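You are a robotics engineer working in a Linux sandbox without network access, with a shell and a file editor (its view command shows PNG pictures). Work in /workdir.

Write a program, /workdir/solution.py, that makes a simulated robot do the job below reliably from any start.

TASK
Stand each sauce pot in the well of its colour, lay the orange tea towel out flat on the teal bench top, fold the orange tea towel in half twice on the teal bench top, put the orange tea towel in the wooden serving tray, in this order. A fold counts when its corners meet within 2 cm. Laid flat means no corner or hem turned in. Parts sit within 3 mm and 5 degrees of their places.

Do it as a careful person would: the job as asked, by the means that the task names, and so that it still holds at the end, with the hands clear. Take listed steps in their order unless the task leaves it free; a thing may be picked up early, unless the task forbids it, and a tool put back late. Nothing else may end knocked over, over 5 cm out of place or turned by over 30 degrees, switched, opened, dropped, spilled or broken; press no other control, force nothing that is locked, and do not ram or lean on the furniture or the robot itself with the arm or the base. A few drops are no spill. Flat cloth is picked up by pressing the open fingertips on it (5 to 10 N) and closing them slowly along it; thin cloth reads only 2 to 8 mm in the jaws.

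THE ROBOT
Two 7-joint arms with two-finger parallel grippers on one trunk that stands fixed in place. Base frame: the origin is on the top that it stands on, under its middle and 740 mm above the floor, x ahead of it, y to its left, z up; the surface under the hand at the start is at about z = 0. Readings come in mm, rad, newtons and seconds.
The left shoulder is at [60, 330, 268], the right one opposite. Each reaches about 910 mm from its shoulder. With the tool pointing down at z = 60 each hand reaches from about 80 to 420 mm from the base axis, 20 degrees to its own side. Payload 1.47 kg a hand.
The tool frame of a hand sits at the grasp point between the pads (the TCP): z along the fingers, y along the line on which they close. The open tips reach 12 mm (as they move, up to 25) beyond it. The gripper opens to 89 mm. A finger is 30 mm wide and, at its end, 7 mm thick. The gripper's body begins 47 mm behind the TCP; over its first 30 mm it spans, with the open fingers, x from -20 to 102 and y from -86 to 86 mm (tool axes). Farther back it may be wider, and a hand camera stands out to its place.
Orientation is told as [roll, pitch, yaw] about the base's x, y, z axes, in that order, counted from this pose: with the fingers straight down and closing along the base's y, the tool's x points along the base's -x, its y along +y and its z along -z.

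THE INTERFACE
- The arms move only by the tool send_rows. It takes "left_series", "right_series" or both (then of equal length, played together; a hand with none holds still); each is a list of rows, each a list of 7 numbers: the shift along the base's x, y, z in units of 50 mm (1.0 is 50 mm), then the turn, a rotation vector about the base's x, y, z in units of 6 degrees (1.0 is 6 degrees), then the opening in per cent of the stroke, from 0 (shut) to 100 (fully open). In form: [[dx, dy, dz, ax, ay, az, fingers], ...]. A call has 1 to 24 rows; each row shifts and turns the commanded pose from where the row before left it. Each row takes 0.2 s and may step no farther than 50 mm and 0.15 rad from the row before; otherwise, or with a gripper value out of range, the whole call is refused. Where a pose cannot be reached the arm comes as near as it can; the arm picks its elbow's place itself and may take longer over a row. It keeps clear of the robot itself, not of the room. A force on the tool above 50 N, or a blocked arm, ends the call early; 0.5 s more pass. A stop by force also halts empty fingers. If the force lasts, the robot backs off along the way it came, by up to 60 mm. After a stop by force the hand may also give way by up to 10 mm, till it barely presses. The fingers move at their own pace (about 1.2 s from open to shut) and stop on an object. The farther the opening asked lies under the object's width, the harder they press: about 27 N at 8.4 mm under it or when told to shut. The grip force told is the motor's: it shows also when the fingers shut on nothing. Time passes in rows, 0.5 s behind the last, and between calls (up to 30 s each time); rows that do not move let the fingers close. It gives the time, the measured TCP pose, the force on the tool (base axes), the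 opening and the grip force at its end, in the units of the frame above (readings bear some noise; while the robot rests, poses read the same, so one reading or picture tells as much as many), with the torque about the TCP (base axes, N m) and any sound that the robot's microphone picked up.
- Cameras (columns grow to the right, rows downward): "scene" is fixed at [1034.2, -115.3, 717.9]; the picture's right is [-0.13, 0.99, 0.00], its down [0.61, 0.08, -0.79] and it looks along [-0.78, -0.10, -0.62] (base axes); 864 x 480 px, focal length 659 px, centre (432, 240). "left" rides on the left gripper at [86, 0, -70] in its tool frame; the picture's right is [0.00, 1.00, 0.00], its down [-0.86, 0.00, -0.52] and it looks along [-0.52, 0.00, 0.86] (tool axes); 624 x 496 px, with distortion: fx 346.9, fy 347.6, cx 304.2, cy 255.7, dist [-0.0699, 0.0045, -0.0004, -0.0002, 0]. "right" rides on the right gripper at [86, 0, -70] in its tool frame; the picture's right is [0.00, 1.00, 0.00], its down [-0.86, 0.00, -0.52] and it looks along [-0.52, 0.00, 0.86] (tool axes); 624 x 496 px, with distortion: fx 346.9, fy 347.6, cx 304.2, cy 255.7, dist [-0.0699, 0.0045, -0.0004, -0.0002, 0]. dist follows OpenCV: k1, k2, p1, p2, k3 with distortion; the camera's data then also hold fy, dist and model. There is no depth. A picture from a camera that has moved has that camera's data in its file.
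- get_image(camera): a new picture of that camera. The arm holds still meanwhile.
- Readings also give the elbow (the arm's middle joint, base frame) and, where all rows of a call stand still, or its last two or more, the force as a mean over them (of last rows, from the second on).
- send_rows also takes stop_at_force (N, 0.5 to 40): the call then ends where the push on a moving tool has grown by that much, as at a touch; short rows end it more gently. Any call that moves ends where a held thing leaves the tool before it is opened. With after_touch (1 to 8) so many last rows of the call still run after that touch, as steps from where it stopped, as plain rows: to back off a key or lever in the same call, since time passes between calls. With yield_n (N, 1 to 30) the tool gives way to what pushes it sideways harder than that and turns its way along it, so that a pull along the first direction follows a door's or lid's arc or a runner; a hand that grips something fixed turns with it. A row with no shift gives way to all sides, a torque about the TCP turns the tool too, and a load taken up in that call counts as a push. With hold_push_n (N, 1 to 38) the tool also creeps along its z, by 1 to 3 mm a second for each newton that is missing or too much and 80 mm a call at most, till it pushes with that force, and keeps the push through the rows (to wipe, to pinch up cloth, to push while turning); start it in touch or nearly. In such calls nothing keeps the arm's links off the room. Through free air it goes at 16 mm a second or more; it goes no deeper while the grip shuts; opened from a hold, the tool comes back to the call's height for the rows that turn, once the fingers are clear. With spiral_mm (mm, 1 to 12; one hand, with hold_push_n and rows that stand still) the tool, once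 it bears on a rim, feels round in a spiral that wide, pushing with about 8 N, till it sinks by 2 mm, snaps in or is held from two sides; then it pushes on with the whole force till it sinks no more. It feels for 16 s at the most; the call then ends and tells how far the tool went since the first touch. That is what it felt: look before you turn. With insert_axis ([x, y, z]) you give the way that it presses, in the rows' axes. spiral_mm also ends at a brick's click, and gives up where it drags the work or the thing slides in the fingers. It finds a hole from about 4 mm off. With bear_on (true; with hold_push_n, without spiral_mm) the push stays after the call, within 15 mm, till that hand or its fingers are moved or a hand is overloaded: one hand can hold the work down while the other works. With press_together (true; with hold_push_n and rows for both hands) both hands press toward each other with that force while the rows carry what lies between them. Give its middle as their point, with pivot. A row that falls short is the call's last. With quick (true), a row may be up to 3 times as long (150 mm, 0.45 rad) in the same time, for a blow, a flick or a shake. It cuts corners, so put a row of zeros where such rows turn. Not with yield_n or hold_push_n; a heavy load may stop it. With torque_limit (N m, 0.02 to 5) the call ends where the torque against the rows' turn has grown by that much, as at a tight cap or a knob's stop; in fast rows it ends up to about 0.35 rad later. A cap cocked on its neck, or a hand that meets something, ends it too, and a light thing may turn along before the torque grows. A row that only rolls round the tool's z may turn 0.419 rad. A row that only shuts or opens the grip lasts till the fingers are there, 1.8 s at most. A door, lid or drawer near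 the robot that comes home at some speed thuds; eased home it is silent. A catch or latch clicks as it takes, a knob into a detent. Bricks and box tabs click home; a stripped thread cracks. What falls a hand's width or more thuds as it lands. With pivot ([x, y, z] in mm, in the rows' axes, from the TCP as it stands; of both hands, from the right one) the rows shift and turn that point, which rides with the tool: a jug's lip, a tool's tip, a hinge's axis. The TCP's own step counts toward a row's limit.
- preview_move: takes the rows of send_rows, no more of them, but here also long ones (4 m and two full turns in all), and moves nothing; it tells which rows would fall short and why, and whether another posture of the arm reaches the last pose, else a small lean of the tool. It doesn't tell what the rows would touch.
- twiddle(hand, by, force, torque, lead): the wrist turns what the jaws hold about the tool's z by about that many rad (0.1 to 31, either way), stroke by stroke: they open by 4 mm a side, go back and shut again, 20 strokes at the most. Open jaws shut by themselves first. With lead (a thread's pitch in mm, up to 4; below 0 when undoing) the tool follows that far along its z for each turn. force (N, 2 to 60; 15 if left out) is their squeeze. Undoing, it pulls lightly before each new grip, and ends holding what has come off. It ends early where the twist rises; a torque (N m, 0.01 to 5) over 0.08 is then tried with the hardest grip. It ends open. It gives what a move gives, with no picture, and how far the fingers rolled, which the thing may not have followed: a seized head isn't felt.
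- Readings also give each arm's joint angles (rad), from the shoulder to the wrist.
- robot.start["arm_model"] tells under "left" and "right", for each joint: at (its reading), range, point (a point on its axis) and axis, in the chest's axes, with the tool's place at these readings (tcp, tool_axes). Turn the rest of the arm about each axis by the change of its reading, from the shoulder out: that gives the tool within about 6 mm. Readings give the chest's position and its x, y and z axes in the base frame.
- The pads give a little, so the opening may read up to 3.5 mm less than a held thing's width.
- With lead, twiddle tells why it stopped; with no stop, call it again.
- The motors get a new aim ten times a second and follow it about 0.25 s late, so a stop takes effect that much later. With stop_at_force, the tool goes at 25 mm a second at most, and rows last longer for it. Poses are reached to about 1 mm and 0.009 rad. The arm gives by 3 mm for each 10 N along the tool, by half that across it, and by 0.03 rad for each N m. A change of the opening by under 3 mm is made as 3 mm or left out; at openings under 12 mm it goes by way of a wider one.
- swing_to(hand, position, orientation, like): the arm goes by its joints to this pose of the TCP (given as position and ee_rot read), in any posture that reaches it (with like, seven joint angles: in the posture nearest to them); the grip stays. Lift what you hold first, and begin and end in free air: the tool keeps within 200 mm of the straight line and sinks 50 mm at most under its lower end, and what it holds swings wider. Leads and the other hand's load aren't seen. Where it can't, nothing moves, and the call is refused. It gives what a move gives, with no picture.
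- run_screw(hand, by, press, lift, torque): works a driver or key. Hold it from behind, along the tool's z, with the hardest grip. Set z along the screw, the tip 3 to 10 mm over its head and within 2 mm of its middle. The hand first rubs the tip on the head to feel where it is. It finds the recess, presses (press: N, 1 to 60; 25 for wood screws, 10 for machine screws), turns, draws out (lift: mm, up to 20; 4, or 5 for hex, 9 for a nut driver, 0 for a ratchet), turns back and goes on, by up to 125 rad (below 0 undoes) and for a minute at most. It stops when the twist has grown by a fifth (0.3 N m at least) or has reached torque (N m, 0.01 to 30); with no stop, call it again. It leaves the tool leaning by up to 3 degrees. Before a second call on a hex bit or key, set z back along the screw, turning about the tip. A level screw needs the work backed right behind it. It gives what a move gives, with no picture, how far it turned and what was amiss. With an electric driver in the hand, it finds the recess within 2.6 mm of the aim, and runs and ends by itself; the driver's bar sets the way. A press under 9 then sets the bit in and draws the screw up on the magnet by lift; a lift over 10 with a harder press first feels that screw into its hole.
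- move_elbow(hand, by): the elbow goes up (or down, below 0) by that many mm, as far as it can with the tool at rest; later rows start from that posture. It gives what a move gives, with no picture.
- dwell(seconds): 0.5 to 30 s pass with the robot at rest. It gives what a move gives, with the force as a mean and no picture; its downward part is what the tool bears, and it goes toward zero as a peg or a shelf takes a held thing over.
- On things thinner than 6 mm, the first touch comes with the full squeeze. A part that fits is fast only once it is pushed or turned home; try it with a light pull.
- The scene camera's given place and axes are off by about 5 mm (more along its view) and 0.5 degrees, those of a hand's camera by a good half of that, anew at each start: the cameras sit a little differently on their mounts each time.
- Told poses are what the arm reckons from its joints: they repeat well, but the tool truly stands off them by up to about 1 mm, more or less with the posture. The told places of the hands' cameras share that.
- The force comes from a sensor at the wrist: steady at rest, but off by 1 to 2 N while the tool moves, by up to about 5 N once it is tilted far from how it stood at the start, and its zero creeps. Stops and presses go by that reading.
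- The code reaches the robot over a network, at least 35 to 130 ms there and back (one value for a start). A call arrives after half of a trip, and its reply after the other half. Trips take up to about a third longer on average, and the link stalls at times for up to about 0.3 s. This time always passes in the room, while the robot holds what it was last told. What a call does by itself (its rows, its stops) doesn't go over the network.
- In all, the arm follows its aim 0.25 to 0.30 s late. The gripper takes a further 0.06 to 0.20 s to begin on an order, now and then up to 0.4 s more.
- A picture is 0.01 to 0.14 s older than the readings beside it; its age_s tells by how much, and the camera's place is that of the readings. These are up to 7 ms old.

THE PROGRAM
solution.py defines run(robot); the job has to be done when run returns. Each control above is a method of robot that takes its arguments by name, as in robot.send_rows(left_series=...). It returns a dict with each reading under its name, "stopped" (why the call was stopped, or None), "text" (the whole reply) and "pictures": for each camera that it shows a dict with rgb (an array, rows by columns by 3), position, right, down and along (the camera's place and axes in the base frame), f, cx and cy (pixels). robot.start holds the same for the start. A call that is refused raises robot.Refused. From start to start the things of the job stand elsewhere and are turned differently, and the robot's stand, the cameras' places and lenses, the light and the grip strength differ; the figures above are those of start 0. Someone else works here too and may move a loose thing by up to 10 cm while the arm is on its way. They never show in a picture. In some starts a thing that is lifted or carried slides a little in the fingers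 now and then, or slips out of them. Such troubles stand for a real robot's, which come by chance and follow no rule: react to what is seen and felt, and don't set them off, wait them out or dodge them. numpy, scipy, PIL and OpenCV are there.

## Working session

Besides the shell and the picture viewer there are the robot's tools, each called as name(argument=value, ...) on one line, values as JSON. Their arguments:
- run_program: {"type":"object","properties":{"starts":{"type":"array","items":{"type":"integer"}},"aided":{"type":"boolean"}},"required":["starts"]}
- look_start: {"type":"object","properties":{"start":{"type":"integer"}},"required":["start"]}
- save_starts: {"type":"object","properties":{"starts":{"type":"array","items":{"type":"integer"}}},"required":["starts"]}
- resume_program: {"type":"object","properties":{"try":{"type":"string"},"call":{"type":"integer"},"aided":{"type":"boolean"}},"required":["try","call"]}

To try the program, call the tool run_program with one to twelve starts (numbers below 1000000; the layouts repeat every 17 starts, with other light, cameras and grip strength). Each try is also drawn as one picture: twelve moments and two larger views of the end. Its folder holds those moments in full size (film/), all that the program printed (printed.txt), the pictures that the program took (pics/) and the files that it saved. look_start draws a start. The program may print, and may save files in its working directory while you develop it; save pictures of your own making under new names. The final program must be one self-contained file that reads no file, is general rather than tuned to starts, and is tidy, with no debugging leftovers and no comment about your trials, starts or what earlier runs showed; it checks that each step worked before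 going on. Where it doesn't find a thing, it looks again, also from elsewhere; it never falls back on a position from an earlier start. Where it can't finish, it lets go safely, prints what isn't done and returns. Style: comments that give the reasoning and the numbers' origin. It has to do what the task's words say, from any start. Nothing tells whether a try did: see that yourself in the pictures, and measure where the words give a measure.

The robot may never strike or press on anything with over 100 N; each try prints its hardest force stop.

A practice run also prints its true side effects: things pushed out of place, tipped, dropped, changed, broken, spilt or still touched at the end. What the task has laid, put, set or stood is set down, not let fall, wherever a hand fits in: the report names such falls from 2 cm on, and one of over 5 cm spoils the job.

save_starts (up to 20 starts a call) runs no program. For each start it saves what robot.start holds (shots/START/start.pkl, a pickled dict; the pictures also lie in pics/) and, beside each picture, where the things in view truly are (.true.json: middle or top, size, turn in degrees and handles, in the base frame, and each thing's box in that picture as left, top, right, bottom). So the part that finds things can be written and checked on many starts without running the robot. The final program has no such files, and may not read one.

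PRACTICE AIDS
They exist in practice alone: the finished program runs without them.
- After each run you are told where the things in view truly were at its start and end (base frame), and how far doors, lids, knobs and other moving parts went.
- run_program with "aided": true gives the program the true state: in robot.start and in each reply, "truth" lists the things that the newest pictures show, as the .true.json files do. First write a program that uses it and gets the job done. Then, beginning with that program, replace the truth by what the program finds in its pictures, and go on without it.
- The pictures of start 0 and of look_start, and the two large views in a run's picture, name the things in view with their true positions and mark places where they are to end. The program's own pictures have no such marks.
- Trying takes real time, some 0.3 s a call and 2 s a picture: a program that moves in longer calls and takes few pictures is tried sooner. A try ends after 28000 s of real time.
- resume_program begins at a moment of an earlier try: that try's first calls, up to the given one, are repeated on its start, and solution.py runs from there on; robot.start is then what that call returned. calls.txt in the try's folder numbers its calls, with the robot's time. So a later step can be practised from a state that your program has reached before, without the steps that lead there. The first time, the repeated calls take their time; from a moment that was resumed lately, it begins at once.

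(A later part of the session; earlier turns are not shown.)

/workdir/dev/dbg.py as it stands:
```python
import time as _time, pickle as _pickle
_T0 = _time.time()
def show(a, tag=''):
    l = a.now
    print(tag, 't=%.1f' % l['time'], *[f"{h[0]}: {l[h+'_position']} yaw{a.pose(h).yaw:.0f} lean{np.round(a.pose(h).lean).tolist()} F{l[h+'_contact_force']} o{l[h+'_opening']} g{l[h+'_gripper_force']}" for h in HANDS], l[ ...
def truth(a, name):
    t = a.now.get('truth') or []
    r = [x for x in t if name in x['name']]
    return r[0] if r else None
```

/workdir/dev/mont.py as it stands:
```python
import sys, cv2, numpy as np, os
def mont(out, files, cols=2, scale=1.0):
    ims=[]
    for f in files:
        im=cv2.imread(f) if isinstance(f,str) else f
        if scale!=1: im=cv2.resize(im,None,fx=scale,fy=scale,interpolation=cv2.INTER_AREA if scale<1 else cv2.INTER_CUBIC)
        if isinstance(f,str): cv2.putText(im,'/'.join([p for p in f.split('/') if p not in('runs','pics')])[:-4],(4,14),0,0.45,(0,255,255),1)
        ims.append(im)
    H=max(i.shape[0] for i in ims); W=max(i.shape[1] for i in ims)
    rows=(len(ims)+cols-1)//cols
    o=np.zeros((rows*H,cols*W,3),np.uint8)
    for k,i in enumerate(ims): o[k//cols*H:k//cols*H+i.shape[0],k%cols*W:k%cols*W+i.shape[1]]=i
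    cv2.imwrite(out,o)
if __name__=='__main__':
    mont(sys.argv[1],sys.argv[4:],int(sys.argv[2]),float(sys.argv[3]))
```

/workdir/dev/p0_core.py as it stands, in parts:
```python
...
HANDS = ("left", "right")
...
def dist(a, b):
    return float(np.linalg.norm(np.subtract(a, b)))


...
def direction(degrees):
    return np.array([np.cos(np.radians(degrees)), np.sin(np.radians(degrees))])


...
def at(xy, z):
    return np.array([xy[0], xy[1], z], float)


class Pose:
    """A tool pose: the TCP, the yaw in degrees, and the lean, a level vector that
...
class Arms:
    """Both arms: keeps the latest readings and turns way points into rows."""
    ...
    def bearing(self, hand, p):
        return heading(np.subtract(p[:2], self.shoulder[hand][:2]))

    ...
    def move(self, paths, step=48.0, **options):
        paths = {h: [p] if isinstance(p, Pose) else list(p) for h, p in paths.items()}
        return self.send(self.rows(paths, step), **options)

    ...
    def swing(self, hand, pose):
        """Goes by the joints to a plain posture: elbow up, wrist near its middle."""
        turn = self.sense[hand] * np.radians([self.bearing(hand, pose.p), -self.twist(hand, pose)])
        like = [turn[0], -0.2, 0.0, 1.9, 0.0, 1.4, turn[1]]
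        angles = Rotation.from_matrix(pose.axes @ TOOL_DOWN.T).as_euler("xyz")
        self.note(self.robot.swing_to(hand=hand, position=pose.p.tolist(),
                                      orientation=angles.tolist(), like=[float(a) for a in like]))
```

run_program(starts=[0,2,4,5,6,16], aided=true)

```text
start 0: the program ran to its end; ended at 30 s after 33 calls; force stops 0; side effects: orange towel is still touched; picture: runs/003_start0/film.png
truly, at the start (base frame, mm): wooden serving tray middle [315.0, 2.0, 16.0], turned 147.0 degrees; chilli sauce pot middle [140.0, -229.0, 30.0], turned 8.0 degrees; garlic sauce pot middle [127.0, -590.0, 30.0], turned -80.0 degrees; mint sauce pot middle [235.0, -384.0, 30.0], turned 55.0 degrees; mango sauce pot middle [4.0, -208.0, 30.0], turned 60.0 degrees; orange tea towel middle [434.0, -449.0, 29.0], its own corners [[491.0, -539.0, 7.0], [401.0, -488.0, 1.0], [467.0, -402.0, 1.0], [462.0, -511.0, 45.0]], 15% lying open; teal bench top top [200.0, -100.0, 0.0], turned 90.0 degrees; serving tray top [332.0, 28.0, 6.0], turned 147.0 degrees
truly, at the end (base frame, mm): wooden serving tray middle [315.0, 2.0, 16.0], turned 147.0 degrees; chilli sauce pot middle [140.0, -229.0, 30.0], turned 8.0 degrees; garlic sauce pot middle [127.0, -590.0, 30.0], turned -80.0 degrees; mint sauce pot middle [235.0, -384.0, 30.0], turned 55.0 degrees; mango sauce pot middle [4.0, -208.0, 30.0], turned 60.0 degrees; orange tea towel middle [438.0, -440.0, 347.0], its own corners [[475.0, -476.0, 262.0], [419.0, -416.0, 167.0], [401.0, -380.0, 324.0], [455.0, -497.0, 414.0]], 12% lying open; teal bench top top [200.0, -100.0, 0.0], turned 90.0 degrees; serving tray top [332.0, 28.0, 6.0], turned 147.0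 degrees
235.0, -384.0, 30.0], 'size': [35.0, 35.0, 60.0], 'yaw': 55.0, 'tilt': 0, 'foot_top_z': [0.0, 60.0]}, {'name': 'mango sauce pot', 'centre': [4.0, -208.0, 30.0], 'size': [35.0, 35.0, 60.0], 'yaw': 60.0, 'tilt': 0, 'foot_top_z': [0.0, 60.0]}, {'name': 'orange tea towel', 'centre': [434.0, -449.0, 29.0], 'corners': [[456.0, -357.0, 1.0], [387.0, -371.0, 18.0], [448.0, -552.0, 1.0], [491.0, -539.0, 7.0]], 'top_z': 94.0, 'own_corners': [[491.0, -539.0, 7.0], [401.0, -488.0, 1.0], [467.0, -402.0, 1.0], [462.0, -511.0, 45.0]], 'lies_open': 0.15}, {'name': 'teal bench top', 'top': [200.0, -100.0, 0.0], 'size': [1290.0, 690.0], 'yaw': 90.0}, {'name': 'serving tray', 'top': [332.0, 28.0, 6.0], 'size': [182.0, 228.0], 'yaw': 147.0}], 'pictures': {}}
wells t=11.6 l: [249.2, -99.1, 200.1] yaw114 lean[0.0, 0.0] F[0.1, 0.0, 0.4] o88.9 g0.0 r: [399.8, -299.6, 420.1] yaw180 lean[10.0, -0.0] F[0.0, -0.1, 0.0] o88.9 g0.0 None wall 22
wells t=15.5 l: [246.6, -102.1, 200.6] yaw203 lean[0.0, -0.0] F[-0.1, -0.2, 0.2] o88.9 g0.0 r: [399.7, -299.6, 420.1] yaw180 lean[10.0, -0.0] F[0.1, -0.5, -0.1] o88.9 g0.1 None wall 25
down t=21.1 l: [399.9, 300.8, 418.7] yaw180 lean[0.0, 0.0] F[0.0, 0.1, 0.0] o88.9 g0.0 r: [433.8, -450.7, 36.0] yaw180 lean[-0.0, 0.0] F[0.0, -0.6, 3.6] o49.9 g0.4 None wall 33
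shut t=26.7 l: [399.9, 300.8, 418.7] yaw180 lean[0.0, 0.0] F[-0.2, 0.0, 0.0] o88.9 g0.1 r: [435.4, -450.4, 37.3] yaw180 lean[-0.0, -0.0] F[-0.1, 0.1, 5.7] o6.4 g12.7 None wall 51
time: 26.7
left_position: [399.9, 300.8, 418.7]
left_ee_rot: [-0.002, 0.0, -3.142]
left_contact_force: [-0.2, 0.0, 0.0]
left_mean force: [-0.1, 0.03, 0.02]
left_torque: [-0.01, -0.02, 0.0]
left_opening: 88.9
left_gripper_force: 0.1
left_joint angles: [0.337, -0.419, -0.178, 1.89, -0.075, 1.665, 0.168]
left_elbow: [-5.0, 363.0, 557.0]
right_position: [435.4, -450.4, 37.3]
right_ee_rot: [0.004, -0.002, -3.141]
right_contact_force: [-0.1, 0.1, 5.7]
right_mean force: [0.06, -0.07, 5.41]
right_torque: [-0.02, -0.04, 0.02]
right_opening: 6.4
right_gripper_force: 12.7
right_joint angles: [-0.024, 0.138, -0.276, 2.525, 0.07, 0.485, -0.36]
right_elbow: [150.1, -346.1, 551.0]
right joints allow a turn about the tool's z of: [4.189, -2.793]
chest position: [-0.0, 0.1, 268.1]
chest axes: [[1.0, 0.0, 0.0001], [0.0, 1.0, -0.0001], [-0.0001, 0.0001, 1.0]]
up t=29.5 l: [400.0, 300.7, 418.7] yaw180 lean[0.0, 0.0] F[0.0, 0.1, 0.1] o88.9 g0.1 r: [432.8, -449.2, 477.1] yaw180 lean[-0.0, 0.0] F[-0.3, -0.2, -0.3] o4.4 g6.3 None wall 60

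start 2: the program ran to its end; ended at 28 s after 38 calls; force stops 0; side effects: orange towel is still touched; picture: runs/003_start2/film.png
truly, at the start (base frame, mm): wooden serving tray middle [335.0, 169.0, 16.0], turned -131.0 degrees; chilli sauce pot middle [10.0, -235.0, 30.0], turned -164.0 degrees; garlic sauce pot middle [175.0, -246.0, 30.0], turned 37.0 degrees; mint sauce pot middle [38.0, -81.0, 30.0], turned -168.0 degrees; mango sauce pot middle [275.0, -89.0, 30.0], turned 121.0 degrees; orange tea towel middle [449.0, -344.0, 28.0], its own corners [[487.0, -450.0, 6.0], [397.0, -357.0, 1.0], [527.0, -293.0, 8.0], [471.0, -416.0, 34.0]], 17% lying open; teal bench top top [200.0, 0.0, 0.0], turned 90.0 degrees; serving tray top [311.0, 189.0, 6.0], turned -131.0 degrees
truly, at the end (base frame, mm): wooden serving tray middle [335.0, 169.0, 16.0], turned -131.0 degrees; chilli sauce pot middle [10.0, -235.0, 30.0], turned -164.0 degrees; garlic sauce pot middle [175.0, -246.0, 30.0], turned 37.0 degrees; mint sauce pot middle [38.0, -81.0, 30.0], turned -168.0 degrees; mango sauce pot middle [275.0, -89.0, 30.0], turned 121.0 degrees; orange tea towel middle [435.0, -342.0, 365.0], its own corners [[478.0, -395.0, 351.0], [460.0, -337.0, 184.0], [482.0, -323.0, 257.0], [465.0, -388.0, 411.0]], 10% lying open; teal bench top top [200.0, 0.0, 0.0], turned 90.0 degrees; serving tray top [311.0, 189.0, 6.0], turned -131.0 degrees
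[38.0, -81.0, 30.0], 'size': [35.0, 35.0, 60.0], 'yaw': -168.0, 'tilt': 0, 'foot_top_z': [0.0, 60.0]}, {'name': 'mango sauce pot', 'centre': [275.0, -89.0, 30.0], 'size': [35.0, 35.0, 60.0], 'yaw': 121.0, 'tilt': 0, 'foot_top_z': [0.0, 60.0]}, {'name': 'orange tea towel', 'centre': [449.0, -344.0, 28.0], 'corners': [[432.0, -252.0, 43.0], [450.0, -460.0, 3.0], [487.0, -450.0, 6.0], [527.0, -293.0, 8.0]], 'top_z': 88.0, 'own_corners': [[487.0, -450.0, 6.0], [397.0, -357.0, 1.0], [527.0, -293.0, 8.0], [471.0, -416.0, 34.0]], 'lies_open': 0.17}, {'name': 'teal bench top', 'top': [200.0, 0.0, 0.0], 'size': [1290.0, 690.0], 'yaw': 90.0}, {'name': 'serving tray', 'top': [311.0, 189.0, 6.0], 'size': [182.0, 228.0], 'yaw': -131.0}], 'pictures': {}}
wells t=13.9 l: [427.8, 90.3, 200.8] yaw147 lean[-0.0, -0.0] F[0.0, -0.1, -0.1] o88.8 g0.1 r: [400.0, -299.8, 419.7] yaw180 lean[10.0, -0.0] F[0.3, -0.2, -0.1] o88.8 g0.0 None wall 26
wells t=17.2 l: [426.6, 89.5, 199.8] yaw237 lean[0.0, -0.0] F[0.0, 0.0, -0.1] o88.8 g0.1 r: [399.9, -299.9, 419.7] yaw180 lean[10.0, -0.0] F[0.3, 0.0, -0.2] o88.8 g0.1 None wall 29
down t=22.8 l: [399.9, 298.7, 418.5] yaw180 lean[-0.0, 0.0] F[0.1, 0.1, -0.1] o88.8 g0.2 r: [449.2, -344.7, 36.1] yaw180 lean[-0.0, 0.0] F[0.0, -0.1, 1.2] o50.1 g0.2 None wall 36
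shut t=25.3 l: [399.9, 298.7, 418.5] yaw180 lean[-0.0, 0.0] F[0.1, 0.1, -0.1] o88.8 g0.0 r: [450.6, -343.3, 38.1] yaw180 lean[0.0, 0.0] F[-0.3, 1.2, 6.1] o5.6 g19.9 None wall 44
time: 25.3
left_position: [399.9, 298.7, 418.5]
left_ee_rot: [-0.006, -0.002, -3.14]
left_contact_force: [0.1, 0.1, -0.1]
left_mean force: [0.07, 0.12, -0.06]
left_torque: [-0.02, 0.01, 0.0]
left_opening: 88.8
left_gripper_force: 0.0
left_joint angles: [0.209, -0.41, -0.082, 1.89, -0.038, 1.663, 0.134]
left_elbow: [-7.2, 349.0, 558.2]
right_position: [450.6, -343.3, 38.1]
right_ee_rot: [-0.005, 0.007, 3.141]
right_contact_force: [-0.3, 1.2, 6.1]
right_mean force: [0.08, 0.36, 3.37]
right_torque: [0.01, 0.0, 0.01]
right_opening: 5.6
right_gripper_force: 19.9
right_joint angles: [0.058, 0.119, -0.091, 2.546, 0.035, 0.471, -0.063]
right_elbow: [147.1, -330.0, 553.0]
right joints allow a turn about the tool's z of: [3.142, -3.142]
chest position: [0.1, -0.2, 268.0]
chest axes: [[1.0, 0.0, 0.0001], [0.0, 1.0, -0.0001], [-0.0001, 0.0001, 1.0]]
up t=28.1 l: [399.9, 298.7, 418.6] yaw180 lean[-0.0, 0.0] F[0.1, 0.1, 0.0] o88.8 g0.1 r: [447.0, -345.5, 477.1] yaw180 lean[0.0, 0.0] F[-0.2, 0.1, -0.7] o5.3 g18.3 None wall 52

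start 4: the program ran to its end; ended at 22 s after 23 calls; force stops 0; side effects: orange towel is still touched; picture: runs/003_start4/film.png
truly, at the start (base frame, mm): wooden serving tray middle [328.0, 26.0, 16.0], turned -29.0 degrees; chilli sauce pot middle [254.0, -401.0, 30.0], turned 113.0 degrees; garlic sauce pot middle [193.0, -552.0, 30.0], turned 173.0 degrees; mint sauce pot middle [58.0, -199.0, 30.0], turned -154.0 degrees; mango sauce pot middle [130.0, -652.0, 30.0], turned -167.0 degrees; orange tea towel middle [409.0, -433.0, 31.0], its own corners [[481.0, -505.0, 12.0], [385.0, -460.0, 1.0], [430.0, -402.0, 3.0], [465.0, -504.0, 30.0]], 14% lying open; teal bench top top [200.0, -100.0, 0.0], turned 90.0 degrees; serving tray top [313.0, -1.0, 6.0], turned -29.0 degrees
truly, at the end (base frame, mm): wooden serving tray middle [328.0, 26.0, 16.0], turned -29.0 degrees; chilli sauce pot middle [254.0, -401.0, 30.0], turned 113.0 degrees; garlic sauce pot middle [193.0, -552.0, 30.0], turned 173.0 degrees; mint sauce pot middle [58.0, -199.0, 30.0], turned -154.0 degrees; mango sauce pot middle [130.0, -652.0, 30.0], turned -167.0 degrees; orange tea towel middle [404.0, -428.0, 352.0], its own corners [[416.0, -463.0, 256.0], [400.0, -399.0, 176.0], [352.0, -346.0, 367.0], [482.0, -455.0, 387.0]], 12% lying open; teal bench top top [200.0, -100.0, 0.0], turned 90.0 degrees; serving tray top [313.0, -1.0, 6.0], turned -29.0 degrees
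re': [58.0, -199.0, 30.0], 'size': [35.0, 35.0, 60.0], 'yaw': -154.0, 'tilt': 0, 'foot_top_z': [0.0, 60.0]}, {'name': 'mango sauce pot', 'centre': [130.0, -652.0, 30.0], 'size': [35.0, 35.0, 60.0], 'yaw': -167.0, 'tilt': 0, 'foot_top_z': [0.0, 60.0]}, {'name': 'orange tea towel', 'centre': [409.0, -433.0, 31.0], 'corners': [[414.0, -341.0, 1.0], [358.0, -354.0, 27.0], [443.0, -532.0, 6.0], [484.0, -502.0, 4.0]], 'top_z': 103.0, 'own_corners': [[481.0, -505.0, 12.0], [385.0, -460.0, 1.0], [430.0, -402.0, 3.0], [465.0, -504.0, 30.0]], 'lies_open': 0.14}, {'name': 'teal bench top', 'top': [200.0, -100.0, 0.0], 'size': [1290.0, 690.0], 'yaw': 90.0}, {'name': 'serving tray', 'top': [313.0, -1.0, 6.0], 'size': [182.0, 228.0], 'yaw': -29.0}], 'pictures': {}}
wells t=9.0 l: [386.5, 131.5, 200.3] yaw149 lean[0.0, 0.0] F[-0.1, 0.1, 0.3] o88.9 g0.0 r: [399.8, -300.1, 419.9] yaw180 lean[10.0, 0.0] F[0.0, -0.2, 0.0] o88.9 g0.1 None wall 16
wells t=12.1 l: [388.4, 132.8, 200.4] yaw239 lean[0.0, 0.0] F[0.1, 0.3, -0.3] o88.9 g0.1 r: [399.9, -300.1, 419.9] yaw180 lean[10.0, 0.0] F[0.2, -0.1, -0.1] o88.9 g0.0 None wall 18
down t=17.0 l: [398.9, 300.6, 419.5] yaw180 lean[0.0, -0.0] F[-0.3, 0.3, -0.2] o88.9 g0.0 r: [408.7, -433.7, 35.0] yaw180 lean[-0.0, 0.0] F[0.1, 0.0, 2.2] o50.0 g0.3 None wall 24
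shut t=19.5 l: [398.9, 300.6, 419.5] yaw180 lean[0.0, -0.0] F[-0.2, 0.2, -0.2] o88.9 g0.1 r: [408.9, -433.3, 35.5] yaw180 lean[-0.0, -0.0] F[-0.3, 0.6, 3.0] o8.4 g26.6 None wall 31
time: 19.5
left_position: [398.9, 300.6, 419.5]
left_ee_rot: [0.003, 0.002, 3.136]
left_contact_force: [-0.2, 0.2, -0.2]
left_mean force: [-0.23, 0.18, -0.1]
left_torque: [-0.04, -0.02, 0.02]
left_opening: 88.9
left_gripper_force: 0.1
left_joint angles: [0.143, -0.415, -0.044, 1.894, -0.014, 1.662, 0.098]
left_elbow: [-8.9, 342.0, 556.9]
right_position: [408.9, -433.3, 35.5]
right_ee_rot: [0.0, -0.005, -3.14]
right_contact_force: [-0.3, 0.6, 3.0]
right_mean force: [-0.17, 0.26, 2.38]
right_torque: [0.0, 0.05, -0.01]
right_opening: 8.4
right_gripper_force: 26.6
right_joint angles: [-0.002, 0.063, -0.281, 2.63, 0.038, 0.456, -0.318]
right_elbow: [129.0, -344.9, 557.1]
right joints allow a turn about the tool's z of: [3.316, -2.793]
chest position: [0.1, -0.2, 268.0]
chest axes: [[1.0, 0.0, 0.0], [0.0, 1.0, 0.0], [0.0, 0.0, 1.0]]
up t=22.1 l: [399.0, 300.6, 419.5] yaw180 lean[0.0, -0.0] F[-0.1, 0.3, -0.1] o88.9 g0.1 r: [408.9, -433.4, 479.4] yaw180 lean[0.0, 0.0] F[0.2, -0.1, -0.5] o3.5 g27.5 None wall 40

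start 5: the program ran to its end; ended at 24 s after 28 calls; force stops 0; side effects: orange towel is still touched; picture: runs/003_start5/film.png
truly, at the start (base frame, mm): wooden serving tray middle [296.0, 358.0, 16.0], turned 176.0 degrees; chilli sauce pot middle [202.0, -255.0, 30.0], turned 144.0 degrees; garlic sauce pot middle [148.0, -28.0, 30.0], turned -109.0 degrees; mint sauce pot middle [46.0, -230.0, 30.0], turned -71.0 degrees; mango sauce pot middle [179.0, 141.0, 30.0], turned 63.0 degrees; orange tea towel middle [385.0, -144.0, 23.0], its own corners [[450.0, -245.0, 23.0], [361.0, -162.0, 1.0], [464.0, -102.0, 23.0], [346.0, -229.0, 13.0]], 26% lying open; serving tray top [298.0, 389.0, 6.0], turned 176.0 degrees
truly, at the end (base frame, mm): wooden serving tray middle [296.0, 358.0, 16.0], turned 176.0 degrees; chilli sauce pot middle [202.0, -255.0, 30.0], turned 144.0 degrees; garlic sauce pot middle [148.0, -28.0, 30.0], turned -109.0 degrees; mint sauce pot middle [46.0, -230.0, 30.0], turned -71.0 degrees; mango sauce pot middle [179.0, 141.0, 30.0], turned 63.0 degrees; orange tea towel middle [391.0, -144.0, 395.0], its own corners [[383.0, -182.0, 317.0], [440.0, -128.0, 285.0], [425.0, -140.0, 248.0], [366.0, -205.0, 379.0]], 14% lying open; teal bench top top [150.0, 150.0, 0.0], turned 90.0 degrees; serving tray top [298.0, 389.0, 6.0], turned 176.0 degrees
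e': [46.0, -230.0, 30.0], 'size': [35.0, 35.0, 60.0], 'yaw': -71.0, 'tilt': 0, 'foot_top_z': [0.0, 60.0]}, {'name': 'mango sauce pot', 'centre': [179.0, 141.0, 30.0], 'size': [35.0, 35.0, 60.0], 'yaw': 63.0, 'tilt': 0, 'foot_top_z': [0.0, 60.0]}, {'name': 'orange tea towel', 'centre': [385.0, -144.0, 23.0], 'corners': [[329.0, -42.0, 16.0], [318.0, -219.0, 27.0], [450.0, -245.0, 23.0], [468.0, -88.0, 15.0]], 'top_z': 67.0, 'own_corners': [[450.0, -245.0, 23.0], [361.0, -162.0, 1.0], [464.0, -102.0, 23.0], [346.0, -229.0, 13.0]], 'lies_open': 0.26}, {'name': 'teal bench top', 'top': [150.0, 150.0, 0.0], 'size': [1290.0, 690.0], 'yaw': 90.0}, {'name': 'serving tray', 'top': [298.0, 389.0, 6.0], 'size': [182.0, 228.0], 'yaw': 176.0}], 'pictures': {}}
wells t=10.8 l: [286.7, 236.0, 199.5] yaw158 lean[0.0, -0.0] F[-0.2, 0.2, -0.4] o88.8 g0.1 r: [399.9, -300.2, 419.8] yaw180 lean[10.0, 0.0] F[0.2, -0.1, 0.0] o88.8 g0.1 None wall 20
wells t=13.8 l: [288.3, 235.3, 199.4] yaw248 lean[0.0, -0.0] F[0.1, -0.2, 0.0] o88.8 g0.1 r: [399.9, -300.2, 419.8] yaw180 lean[10.0, 0.0] F[0.1, -0.1, 0.0] o88.8 g0.1 None wall 23
down t=19.0 l: [399.9, 301.1, 420.1] yaw180 lean[-0.0, 0.0] F[0.0, -0.3, 0.0] o88.8 g0.1 r: [384.0, -143.9, 35.5] yaw180 lean[0.0, 0.0] F[-0.1, 0.2, 0.6] o50.0 g0.0 None wall 29
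shut t=21.0 l: [399.9, 301.2, 420.1] yaw180 lean[-0.0, 0.0] F[-0.1, -0.3, 0.1] o88.8 g0.0 r: [385.3, -143.7, 37.2] yaw180 lean[0.0, -0.0] F[-0.7, -0.5, 2.7] o6.8 g14.1 None wall 37
time: 21.0
left_position: [399.9, 301.2, 420.1]
left_ee_rot: [-0.004, -0.003, -3.138]
left_contact_force: [-0.1, -0.3, 0.1]
left_mean force: [-0.03, -0.22, 0.01]
left_torque: [0.04, -0.01, -0.01]
left_opening: 88.8
left_gripper_force: 0.0
left_joint angles: [0.038, -0.407, 0.037, 1.883, 0.01, 1.669, 0.075]
left_elbow: [-8.1, 331.0, 557.9]
right_position: [385.3, -143.7, 37.2]
right_ee_rot: [0.002, 0.002, 3.138]
right_contact_force: [-0.7, -0.5, 2.7]
right_mean force: [-0.45, -0.23, 1.46]
right_torque: [-0.02, -0.05, 0.0]
right_opening: 6.8
right_gripper_force: 14.1
right_joint angles: [0.18, 0.087, 0.332, 2.597, -0.068, 0.463, 0.574]
right_elbow: [131.1, -300.0, 556.1]
right joints allow a turn about the tool's z of: [2.443, -3.665]
chest position: [0.1, 0.0, 268.0]
chest axes: [[1.0, 0.0, 0.0], [0.0, 1.0, 0.0], [0.0, 0.0, 1.0]]
up t=23.6 l: [399.9, 301.1, 420.2] yaw180 lean[-0.0, 0.0] F[0.0, -0.4, 0.0] o88.8 g0.0 r: [385.1, -144.2, 478.5] yaw180 lean[-0.0, 0.0] F[0.0, -0.1, -0.5] o4.0 g24.4 None wall 47

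start 6: the program ran to its end; ended at 24 s after 23 calls; force stops 0; side effects: orange towel is still touched; picture: runs/003_start6/film.png
truly, at the start (base frame, mm): wooden serving tray middle [288.0, 147.0, 16.0], turned 153.0 degrees; chilli sauce pot middle [52.0, -114.0, 30.0], turned 2.0 degrees; garlic sauce pot middle [156.0, -81.0, 30.0], turned -42.0 degrees; mint sauce pot middle [240.0, -237.0, 30.0], turned 22.0 degrees; mango sauce pot middle [201.0, -518.0, 30.0], turned -150.0 degrees; orange tea towel middle [445.0, -333.0, 25.0], its own corners [[500.0, -419.0, 4.0], [412.0, -350.0, 1.0], [499.0, -291.0, 17.0], [461.0, -411.0, 63.0]], 22% lying open; teal bench top top [200.0, 0.0, 0.0], turned 90.0 degrees; serving tray top [302.0, 175.0, 6.0], turned 153.0 degrees
truly, at the end (base frame, mm): wooden serving tray middle [288.0, 147.0, 16.0], turned 153.0 degrees; chilli sauce pot middle [52.0, -114.0, 30.0], turned 2.0 degrees; garlic sauce pot middle [156.0, -81.0, 30.0], turned -42.0 degrees; mint sauce pot middle [240.0, -237.0, 30.0], turned 22.0 degrees; mango sauce pot middle [201.0, -518.0, 30.0], turned -150.0 degrees; orange tea towel middle [441.0, -336.0, 338.0], its own corners [[469.0, -397.0, 351.0], [493.0, -324.0, 136.0], [364.0, -358.0, 200.0], [448.0, -379.0, 409.0]], 13% lying open; teal bench top top [200.0, 0.0, 0.0], turned 90.0 degrees; serving tray top [302.0, 175.0, 6.0], turned 153.0 degrees
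237.0, 30.0], 'size': [35.0, 35.0, 60.0], 'yaw': 22.0, 'tilt': 0, 'foot_top_z': [0.0, 60.0]}, {'name': 'mango sauce pot', 'centre': [201.0, -518.0, 30.0], 'size': [35.0, 35.0, 60.0], 'yaw': -150.0, 'tilt': 0, 'foot_top_z': [0.0, 60.0]}, {'name': 'orange tea towel', 'centre': [445.0, -333.0, 25.0], 'corners': [[375.0, -258.0, 9.0], [376.0, -360.0, 31.0], [479.0, -441.0, 11.0], [511.0, -231.0, 5.0]], 'top_z': 81.0, 'own_corners': [[500.0, -419.0, 4.0], [412.0, -350.0, 1.0], [499.0, -291.0, 17.0], [461.0, -411.0, 63.0]], 'lies_open': 0.22}, {'name': 'teal bench top', 'top': [200.0, 0.0, 0.0], 'size': [1290.0, 690.0], 'yaw': 90.0}, {'name': 'serving tray', 'top': [302.0, 175.0, 6.0], 'size': [182.0, 228.0], 'yaw': 153.0}], 'pictures': {}}
wells t=11.0 l: [232.1, 38.3, 198.7] yaw121 lean[-0.0, 0.0] F[0.0, -0.6, 0.4] o88.9 g0.1 r: [399.7, -300.0, 420.1] yaw180 lean[10.0, -0.0] F[-0.1, 0.1, 0.0] o88.9 g0.0 None wall 14
wells t=14.1 l: [232.7, 38.3, 200.7] yaw211 lean[0.0, 0.0] F[0.0, -0.1, 0.0] o88.9 g0.0 r: [399.7, -299.9, 420.1] yaw180 lean[10.0, -0.0] F[0.2, 0.2, -0.1] o88.9 g0.0 None wall 16
down t=19.1 l: [400.1, 300.6, 420.0] yaw180 lean[0.0, -0.0] F[0.3, -0.2, 0.2] o88.9 g0.1 r: [445.5, -333.3, 35.8] yaw180 lean[-0.0, 0.0] F[-0.2, 0.0, 3.5] o49.9 g0.3 None wall 22
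shut t=21.1 l: [400.1, 300.6, 420.0] yaw180 lean[-0.0, -0.0] F[0.4, -0.1, 0.2] o88.9 g0.1 r: [446.1, -332.9, 37.2] yaw180 lean[-0.0, -0.0] F[-0.4, -1.1, 4.8] o7.5 g25.6 None wall 30
time: 21.1
left_position: [400.1, 300.6, 420.0]
left_ee_rot: [0.003, -0.002, -3.138]
left_contact_force: [0.4, -0.1, 0.2]
left_mean force: [0.34, -0.14, 0.22]
left_torque: [0.03, 0.05, 0.0]
left_opening: 88.9
left_gripper_force: 0.1
left_joint angles: [0.145, -0.41, -0.044, 1.887, -0.014, 1.665, 0.106]
left_elbow: [-7.2, 342.1, 557.9]
right_position: [446.1, -332.9, 37.2]
right_ee_rot: [0.0, -0.002, -3.14]
right_contact_force: [-0.4, -1.1, 4.8]
right_mean force: [-0.37, -0.75, 3.64]
right_torque: [-0.06, 0.06, -0.02]
right_opening: 7.5
right_gripper_force: 25.6
right_joint angles: [0.052, 0.112, -0.058, 2.555, 0.014, 0.476, -0.021]
right_elbow: [144.9, -329.0, 553.2]
right joints allow a turn about the tool's z of: [3.142, -3.142]
chest position: [0.1, -0.1, 267.9]
chest axes: [[1.0, 0.0, 0.0001], [0.0, 1.0, -0.0001], [-0.0001, 0.0001, 1.0]]
up t=23.9 l: [400.2, 300.5, 420.0] yaw180 lean[-0.0, -0.0] F[0.3, 0.0, 0.1] o88.9 g0.0 r: [444.1, -332.9, 477.9] yaw180 lean[-0.0, 0.0] F[0.1, -0.3, -0.4] o6.0 g19.8 None wall 40

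start 16: the program ran to its end; ended at 25 s after 43 calls; force stops 0; side effects: orange towel is still touched; picture: runs/003_start16/film.png
truly, at the start (base frame, mm): wooden serving tray middle [274.0, 191.0, 16.0], turned 177.0 degrees; chilli sauce pot middle [123.0, -487.0, 30.0], turned 26.0 degrees; garlic sauce pot middle [59.0, -225.0, 30.0], turned -41.0 degrees; mint sauce pot middle [184.0, -303.0, 30.0], turned -78.0 degrees; mango sauce pot middle [91.0, -106.0, 30.0], turned -8.0 degrees; orange tea towel middle [410.0, -367.0, 30.0], its own corners [[459.0, -458.0, 2.0], [369.0, -395.0, 1.0], [487.0, -308.0, 5.0], [442.0, -436.0, 43.0]], 16% lying open; teal bench top top [200.0, 0.0, 0.0], turned 90.0 degrees; serving tray top [276.0, 222.0, 6.0], turned 177.0 degrees
truly, at the end (base frame, mm): wooden serving tray middle [274.0, 191.0, 16.0], turned 177.0 degrees; chilli sauce pot middle [123.0, -487.0, 30.0], turned 26.0 degrees; garlic sauce pot middle [59.0, -225.0, 30.0], turned -41.0 degrees; mint sauce pot middle [184.0, -303.0, 30.0], turned -78.0 degrees; mango sauce pot middle [91.0, -106.0, 30.0], turned -8.0 degrees; orange tea towel middle [394.0, -353.0, 376.0], its own corners [[412.0, -411.0, 330.0], [350.0, -345.0, 198.0], [424.0, -335.0, 343.0], [430.0, -404.0, 396.0]], 12% lying open; teal bench top top [200.0, 0.0, 0.0], turned 90.0 degrees; serving tray top [276.0, 222.0, 6.0], turned 177.0 degrees
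.0, -303.0, 30.0], 'size': [35.0, 35.0, 60.0], 'yaw': -78.0, 'tilt': 0, 'foot_top_z': [0.0, 60.0]}, {'name': 'mango sauce pot', 'centre': [91.0, -106.0, 30.0], 'size': [35.0, 35.0, 60.0], 'yaw': -8.0, 'tilt': 0, 'foot_top_z': [0.0, 60.0]}, {'name': 'orange tea towel', 'centre': [410.0, -367.0, 30.0], 'corners': [[399.0, -275.0, 31.0], [354.0, -388.0, 34.0], [435.0, -478.0, 10.0], [477.0, -281.0, 1.0]], 'top_z': 98.0, 'own_corners': [[459.0, -458.0, 2.0], [369.0, -395.0, 1.0], [487.0, -308.0, 5.0], [442.0, -436.0, 43.0]], 'lies_open': 0.16}, {'name': 'teal bench top', 'top': [200.0, 0.0, 0.0], 'size': [1290.0, 690.0], 'yaw': 90.0}, {'name': 'serving tray', 'top': [276.0, 222.0, 6.0], 'size': [182.0, 228.0], 'yaw': 177.0}], 'pictures': {}}
wells t=11.3 l: [268.6, 69.1, 200.2] yaw128 lean[0.0, 0.0] F[0.0, 0.1, 0.1] o88.8 g0.1 r: [400.2, -299.6, 419.6] yaw180 lean[10.0, -0.0] F[0.3, 0.1, -0.5] o88.8 g0.0 None wall 25
wells t=15.1 l: [266.6, 68.7, 200.7] yaw219 lean[0.0, 0.0] F[-0.1, 0.1, 0.0] o88.8 g0.0 r: [400.2, -299.7, 419.6] yaw180 lean[10.0, -0.0] F[0.2, 0.2, -0.5] o88.8 g0.1 None wall 28
down t=19.9 l: [400.3, 300.2, 419.5] yaw180 lean[-0.0, -0.0] F[-0.2, 0.3, 0.0] o88.8 g0.2 r: [409.6, -367.0, 36.5] yaw180 lean[-0.0, 0.0] F[-0.2, 0.2, 1.2] o50.0 g0.6 None wall 34
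shut t=22.1 l: [400.3, 300.2, 419.5] yaw180 lean[-0.0, -0.0] F[0.0, 0.2, 0.0] o88.8 g0.1 r: [410.5, -367.2, 37.8] yaw180 lean[0.0, 0.0] F[0.4, 0.1, 4.2] o6.5 g16.9 None wall 41
time: 22.1
left_position: [400.3, 300.2, 419.5]
left_ee_rot: [0.002, -0.002, -3.14]
left_contact_force: [0.0, 0.2, 0.0]
left_mean force: [-0.09, 0.21, -0.05]
left_torque: [-0.03, -0.01, -0.01]
left_opening: 88.8
left_gripper_force: 0.1
left_joint angles: [0.133, -0.408, -0.033, 1.887, -0.01, 1.663, 0.101]
left_elbow: [-7.0, 340.9, 558.1]
right_position: [410.5, -367.2, 37.8]
right_ee_rot: [-0.003, 0.003, -3.136]
right_contact_force: [0.4, 0.1, 4.2]
right_mean force: [0.05, 0.44, 3.07]
right_torque: [0.03, -0.02, -0.01]
right_opening: 6.5
right_gripper_force: 16.9
right_joint angles: [0.037, 0.019, -0.141, 2.676, 0.016, 0.445, -0.126]
right_elbow: [117.9, -334.9, 560.1]
right joints allow a turn about the tool's z of: [3.142, -2.793]
chest position: [0.0, -0.0, 268.2]
chest axes: [[1.0, 0.0, 0.0001], [0.0, 1.0, -0.0001], [-0.0001, 0.0001, 1.0]]
up t=24.8 l: [400.3, 300.1, 419.5] yaw180 lean[-0.0, -0.0] F[-0.1, 0.2, 0.0] o88.8 g0.1 r: [407.9, -367.2, 477.3] yaw180 lean[-0.0, -0.0] F[0.0, 0.0, -0.4] o4.5 g27.6 None wall 50
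```

```bash
cd /workdir; for s in 0 2 4 5 6 16; do grep -E "^(chilli|garlic|mint|mango) " runs/003_start$s/printed.txt | sed -E 's/(left|right) hand would fall short: /SHORT /; s/the arm would //g; s/row [0-9]+(, [0-9]+)*//g; s/posture reaches the last pose/p/; s/\.0//g' | cut -c1-130; done | awk '{k=$1$2$3$4; if(k!=p){print; p=k} else {$1=$2=$3=$4=$5=""; print}}' | head -80; stat -c '%y %n' runs/003_start*/pics/000_scene.png runs/003_start*/film.png | cut -c12-19,36-
python3 dev/mont.py v/a.png 3 1 runs/003_start0/pics/*_{left,right}.png; ls runs/003_start0/pics/*.png
```

```text
chilli [140, -229] right 128 0 8 SHORT  (: meet the robot's body; short by 80 mm and 0 rad; another posture of the arm reaches the
     60 15 SHORT (: meet the robot's body; short by 105 mm and 0 rad; no clear p from here; it does with
     -60 4 SHORT (: meet the robot's body; short by 8 mm and 0 rad; no clear p from here)
     120 23 SHORT (: meet the robot's body; short by 16 mm and 0.14 rad; no clear p from here)
     -120 10 SHORT (: meet the robot's body; short by 38 mm and 0.14 rad; no clear p from here; it does w
mint [235, -384] right 183 0 4 every row is in reach
     60 7 every row is in reach
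     -60 11 every row is in reach
     120 14 every row is in reach
     -120 19 every row is in reach
mango [4, -208] left 541 0 14 SHORT  (: meet the other arm; short by 14 mm and 035 rad; no clear p from here; it does with the too
     60 6 SHORT (: meet the other arm; short by 127 mm and 0.122 rad; no clear p from here; it does with the
     -60 21 SHORT (: meet the other arm; short by 8 mm and 035 rad; no clear p from here; it does with the to
     120 6 SHORT (: meet the other arm; short by 102 mm and 052 rad; no clear p from here; it does with the t
     -120 24 SHORT (: meet the other arm; short by 19 mm and 0.105 rad; no clear p from here)
mango [4, -208] right 134 0 16 SHORT  (: joint 2, 4 at its end (1 is at the shoulder); short by 46 mm and 0 rad; another posture o
     60 23 SHORT (: meet the robot's body; short by 11 mm and 07 rad; no clear p from here; it does with the
     -60 8 SHORT (: meet the robot's body; short by 63 mm and 0.14 rad; another posture of the arm reaches t
     120 24 SHORT (: meet the robot's body; short by 7 mm and 052 rad; no clear p from here)
     -120 5 SHORT (: meet the robot's body; short by 35 mm and 017 rad; no clear p from here; it does with t
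chilli [10, -235] left 567 0 13 SHORT  (: meet the other arm; short by 7 mm and 017 rad; no clear p from here; it does with the to
     60 6 SHORT (: meet the other arm; short by 10 mm and 017 rad; no clear p from here)
     -60 21 SHORT (: meet the other arm; short by 23 mm and 087 rad; no clear p from here)
     120 6 SHORT (: meet the other arm; short by 120 mm and 087 rad; no clear p from here)
     -120 24 SHORT (: meet the other arm; short by 26 mm and 0.14 rad; no clear p from here)
chilli [10, -235] right 107 0 16 SHORT  (: meet the robot's body; short by 29 mm and 0.14 rad; no clear p from here; it does with 
     60 24 SHORT (: meet the robot's body; short by 22 mm and 0.157 rad; no clear p from here)
     -60 9 SHORT (: meet the robot's body; short by 56 mm and 0.14 rad; no clear p from here)
     120 24 SHORT (: meet the robot's body; short by 8 mm and 07 rad; no clear p from here)
     -120 4 SHORT (: meet the robot's body; short by 149 mm and 052 rad; no clear p from here)
garlic [175, -246] right 142 0 6 SHORT  (: joint 2, 4 at its end (1 is at the shoulder); short by 37 mm and 0 rad; another posture
     60 14 SHORT (: joint 2, 4 at its end (1 is at the shoulder); short by 36 mm and 0 rad; another postu
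     -60 5 SHORT (: joint 2, 4 at its end (1 is at the shoulder); short by 37 mm and 0 rad; another postu
     120 21 SHORT (: joint 2, 4 at its end (1 is at the shoulder); short by 32 mm and 0 rad; another post
     -120 12 SHORT (: joint 2, 4 at its end (1 is at the shoulder); short by 37 mm and 0 rad; another pos
mint [38, -81] left 411 0 13 every row is in reach
     60 6 every row is in reach
     -60 21 SHORT (: meet the robot's body; short by 70 mm and 0 rad; no clear p from here)
     120 5 SHORT (: meet the robot's body; short by 70 mm and 0 rad; no clear p from here)
     -120 24 every row is in reach
mint [38, -81] right 250 0 13 every row is in reach
     60 21 every row is in reach
     -60 6 SHORT (: meet the robot's body; short by 89 mm and 0 rad; no clear p from here; it does with the t
     120 24 every row is in reach
     -120 5 every row is in reach
mint [58, -199] left 528 0 13 SHORT  (: meet the other arm; short by 12 mm and 035 rad; no clear p from here; it does with the too
     60 6 SHORT (: meet the other arm; short by 96 mm and 087 rad; no clear p from here; it does with the too
     -60 20 SHORT (: meet the other arm; short by 11 mm and 052 rad; no clear p from here; it does with the t
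     120 6 SHORT (: meet the other arm; short by 60 mm and 052 rad; no clear p from here; it does with the to
     -120 24 SHORT (: meet the other arm; short by 12 mm and 07 rad; no clear p from here; it does with the t
mint [58, -199] right 131 0 13 SHORT  (: joint 2, 4 at its end (1 is at the shoulder); short by 50 mm and 0 rad; another posture o
     60 20 SHORT (: meet the robot's body; short by 11 mm and 07 rad; no clear p from here; it does with the
     -60 6 SHORT (: meet the robot's body; short by 18 mm and 017 rad; another posture of the arm reaches th
     120 24 SHORT (: meet the robot's body; short by 7 mm and 052 rad; no clear p from here; it does with th
     -120 5 SHORT (: meet the robot's body; short by 92 mm and 0.122 rad; no clear p from here; it does with
chilli [202, -255] right 160 0 5 SHORT  (: joint 2, 4 at its end (1 is at the shoulder); short by 7 mm and 0 rad; another posture 
     60 13 SHORT (: joint 2, 4 at its end (1 is at the shoulder); short by 7 mm and 0 rad; another postur
     -60 6 SHORT (: joint 2, 4 at its end (1 is at the shoulder); short by 6 mm and 0 rad; another postur
     120 20 every row is in reach
     -120 13 SHORT (: joint 2, 4 at its end (1 is at the shoulder); short by 5 mm and 0 rad; another post
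mint [46, -230] left 560 0 13 SHORT  (: meet the other arm; short by 36 mm and 087 rad; no clear p from here)
     60 6 SHORT (: meet the other arm; short by 126 mm and 0.105 rad; no clear p from here)
     -60 20 SHORT (: meet the other arm; short by 37 mm and 0.14 rad; no clear p from here)
     120 6 SHORT (: meet the other arm; short by 92 mm and 07 rad; no clear p from here)
     -120 24 SHORT (: meet the other arm; short by 6 mm and 035 rad; no clear p from here)
mint [46, -230] right 100 0 14 SHORT  (: meet the robot's body; short by 16 mm and 07 rad; no clear p from here; it does with the 
     60 21 SHORT (: meet the robot's body; short by 4 mm and 017 rad; no clear p from here)
     -60 6 SHORT (: meet the robot's body; short by 68 mm and 0.105 rad; no clear p from here)
     120 24 SHORT (: meet the robot's body; short by 8 mm and 07 rad; no clear p from here)
     -120 5 SHORT (: meet the robot's body; short by 12 mm and 017 rad; no clear p from here)
chilli [52, -114] left 443 0 13 SHORT  (: meet the other arm; short by 32 mm and 087 rad; another posture of the arm reaches the l
     60 6 every row is in reach
     -60 20 every row is in reach
     120 5 every row is in reach
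     -120 24 every row is in reach
chilli [52, -114] right 216 0 13 every row is in reach
     60 21 every row is in reach
     -60 6 every row is in reach
     120 24 every row is in reach
     -120 5 every row is in reach
00:00:00 runs/003_start0/pics/000_scene.png
00:00:00 runs/003_start16/pics/000_scene.png
00:00:00 runs/003_start2/pics/000_scene.png
00:00:00 runs/003_start4/pics/000_scene.png
00:00:00 runs/003_start5/pics/000_scene.png
00:00:00 runs/003_start6/pics/000_scene.png
00:00:00 runs/003_start0/film.png
00:00:00 runs/003_start16/film.png
00:00:00 runs/003_start2/film.png
00:00:00 runs/003_start4/film.png
00:00:00 runs/003_start5/film.png
00:00:00 runs/003_start6/film.png
runs/003_start0/pics/000_left.png
runs/003_start0/pics/000_right.png
runs/003_start0/pics/000_scene.png
runs/003_start0/pics/004_left.png
runs/003_start0/pics/005_right.png
runs/003_start0/pics/006_scene.png
runs/003_start0/pics/029_left.png
runs/003_start0/pics/031_left.png
```

View /workdir/v/a.png

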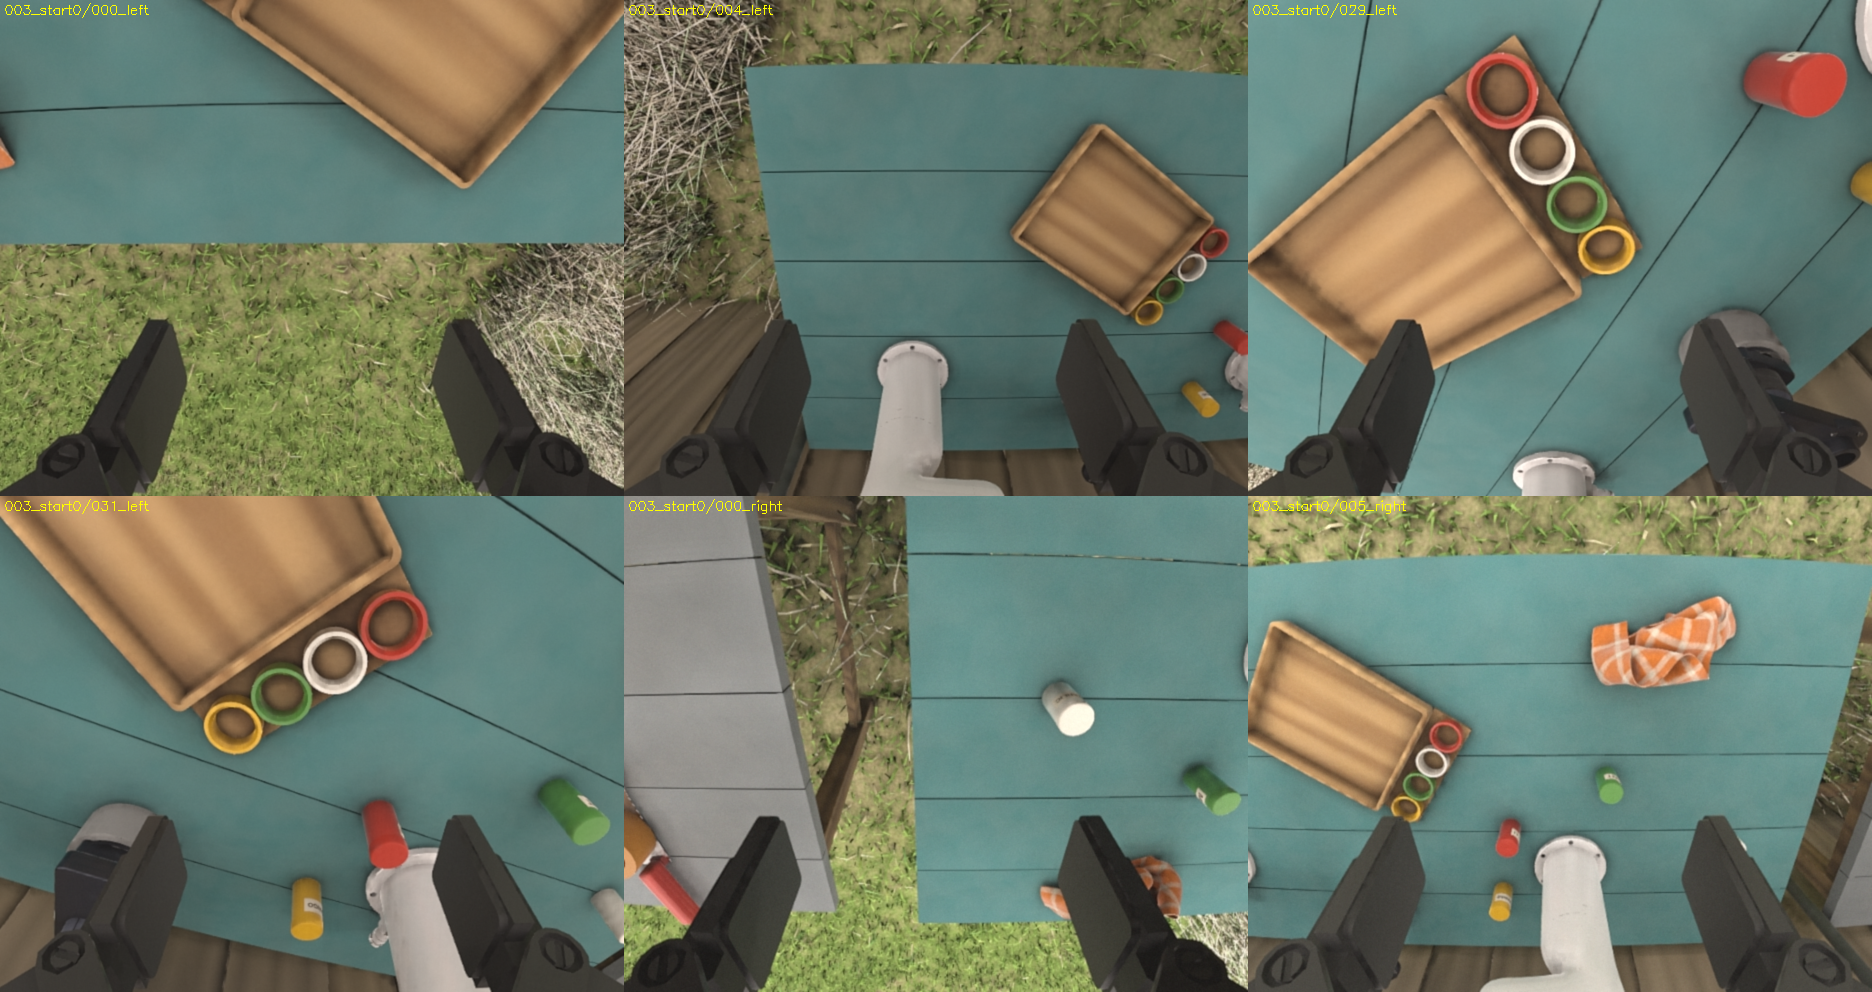

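```bash
cd /workdir; cat > dev/e2.py <<'EOF'
def run(robot):
    a = Arms(robot)
    D = {'truth': a.now['truth'], 'pics': {}}
    T = {}
    def look(tag, h):
        D['pics'][tag] = a.look(h).picture
        for x in a.now['truth']: T[x['name']] = x
    for h in HANDS:
        s = 1 if h=='left' else -1
        a.swing(h, Pose([400, s*330, 430], 180, (14,0)))
    look('L', 'left'); look('R','right'); look('S','scene')
    a.move({'right': Pose([380,-60,430],190,(14,0)), 'left': Pose([400,450,430],180,(14,0))})
    look('M','right'); look('L2','left')
    a.move({'right': Pose([330,-560,430],165,(14,0))})
    look('R2','right')
    c = np.array(T['wooden serving tray']['centre']); yaw = T['wooden serving tray']['yaw']
    w = c[:2] + 122*direction(yaw+90)
    h = 'left'
    for tw in (-80,0,80):
        y = a.bearing(h,w)+180+tw
        a.move({h: Pose(at(w-50*direction(y),170), y)}); look('W%d'%tw, h)
    a.move({'left': Pose([400,400,430],180)})
    for n in ('chilli','garlic','mint','mango'):
        c = np.array(T[n+' sauce pot']['centre'][:2]); h='right'
        r = dist(c,a.shoulder[h][:2])
        if r<210 or c[0]<100: continue
        y = a.bearing(h,c)+180
        a.move({h: Pose(at(c-50*direction(y),180), y)}); look('P'+n, h)
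    D['truth'] = T
    _pickle.dump(D, open('data.pkl','wb'))
EOF
cat dev/p0_core.py dev/dbg.py dev/e2.py > solution.py
```

```text
(no output)
```

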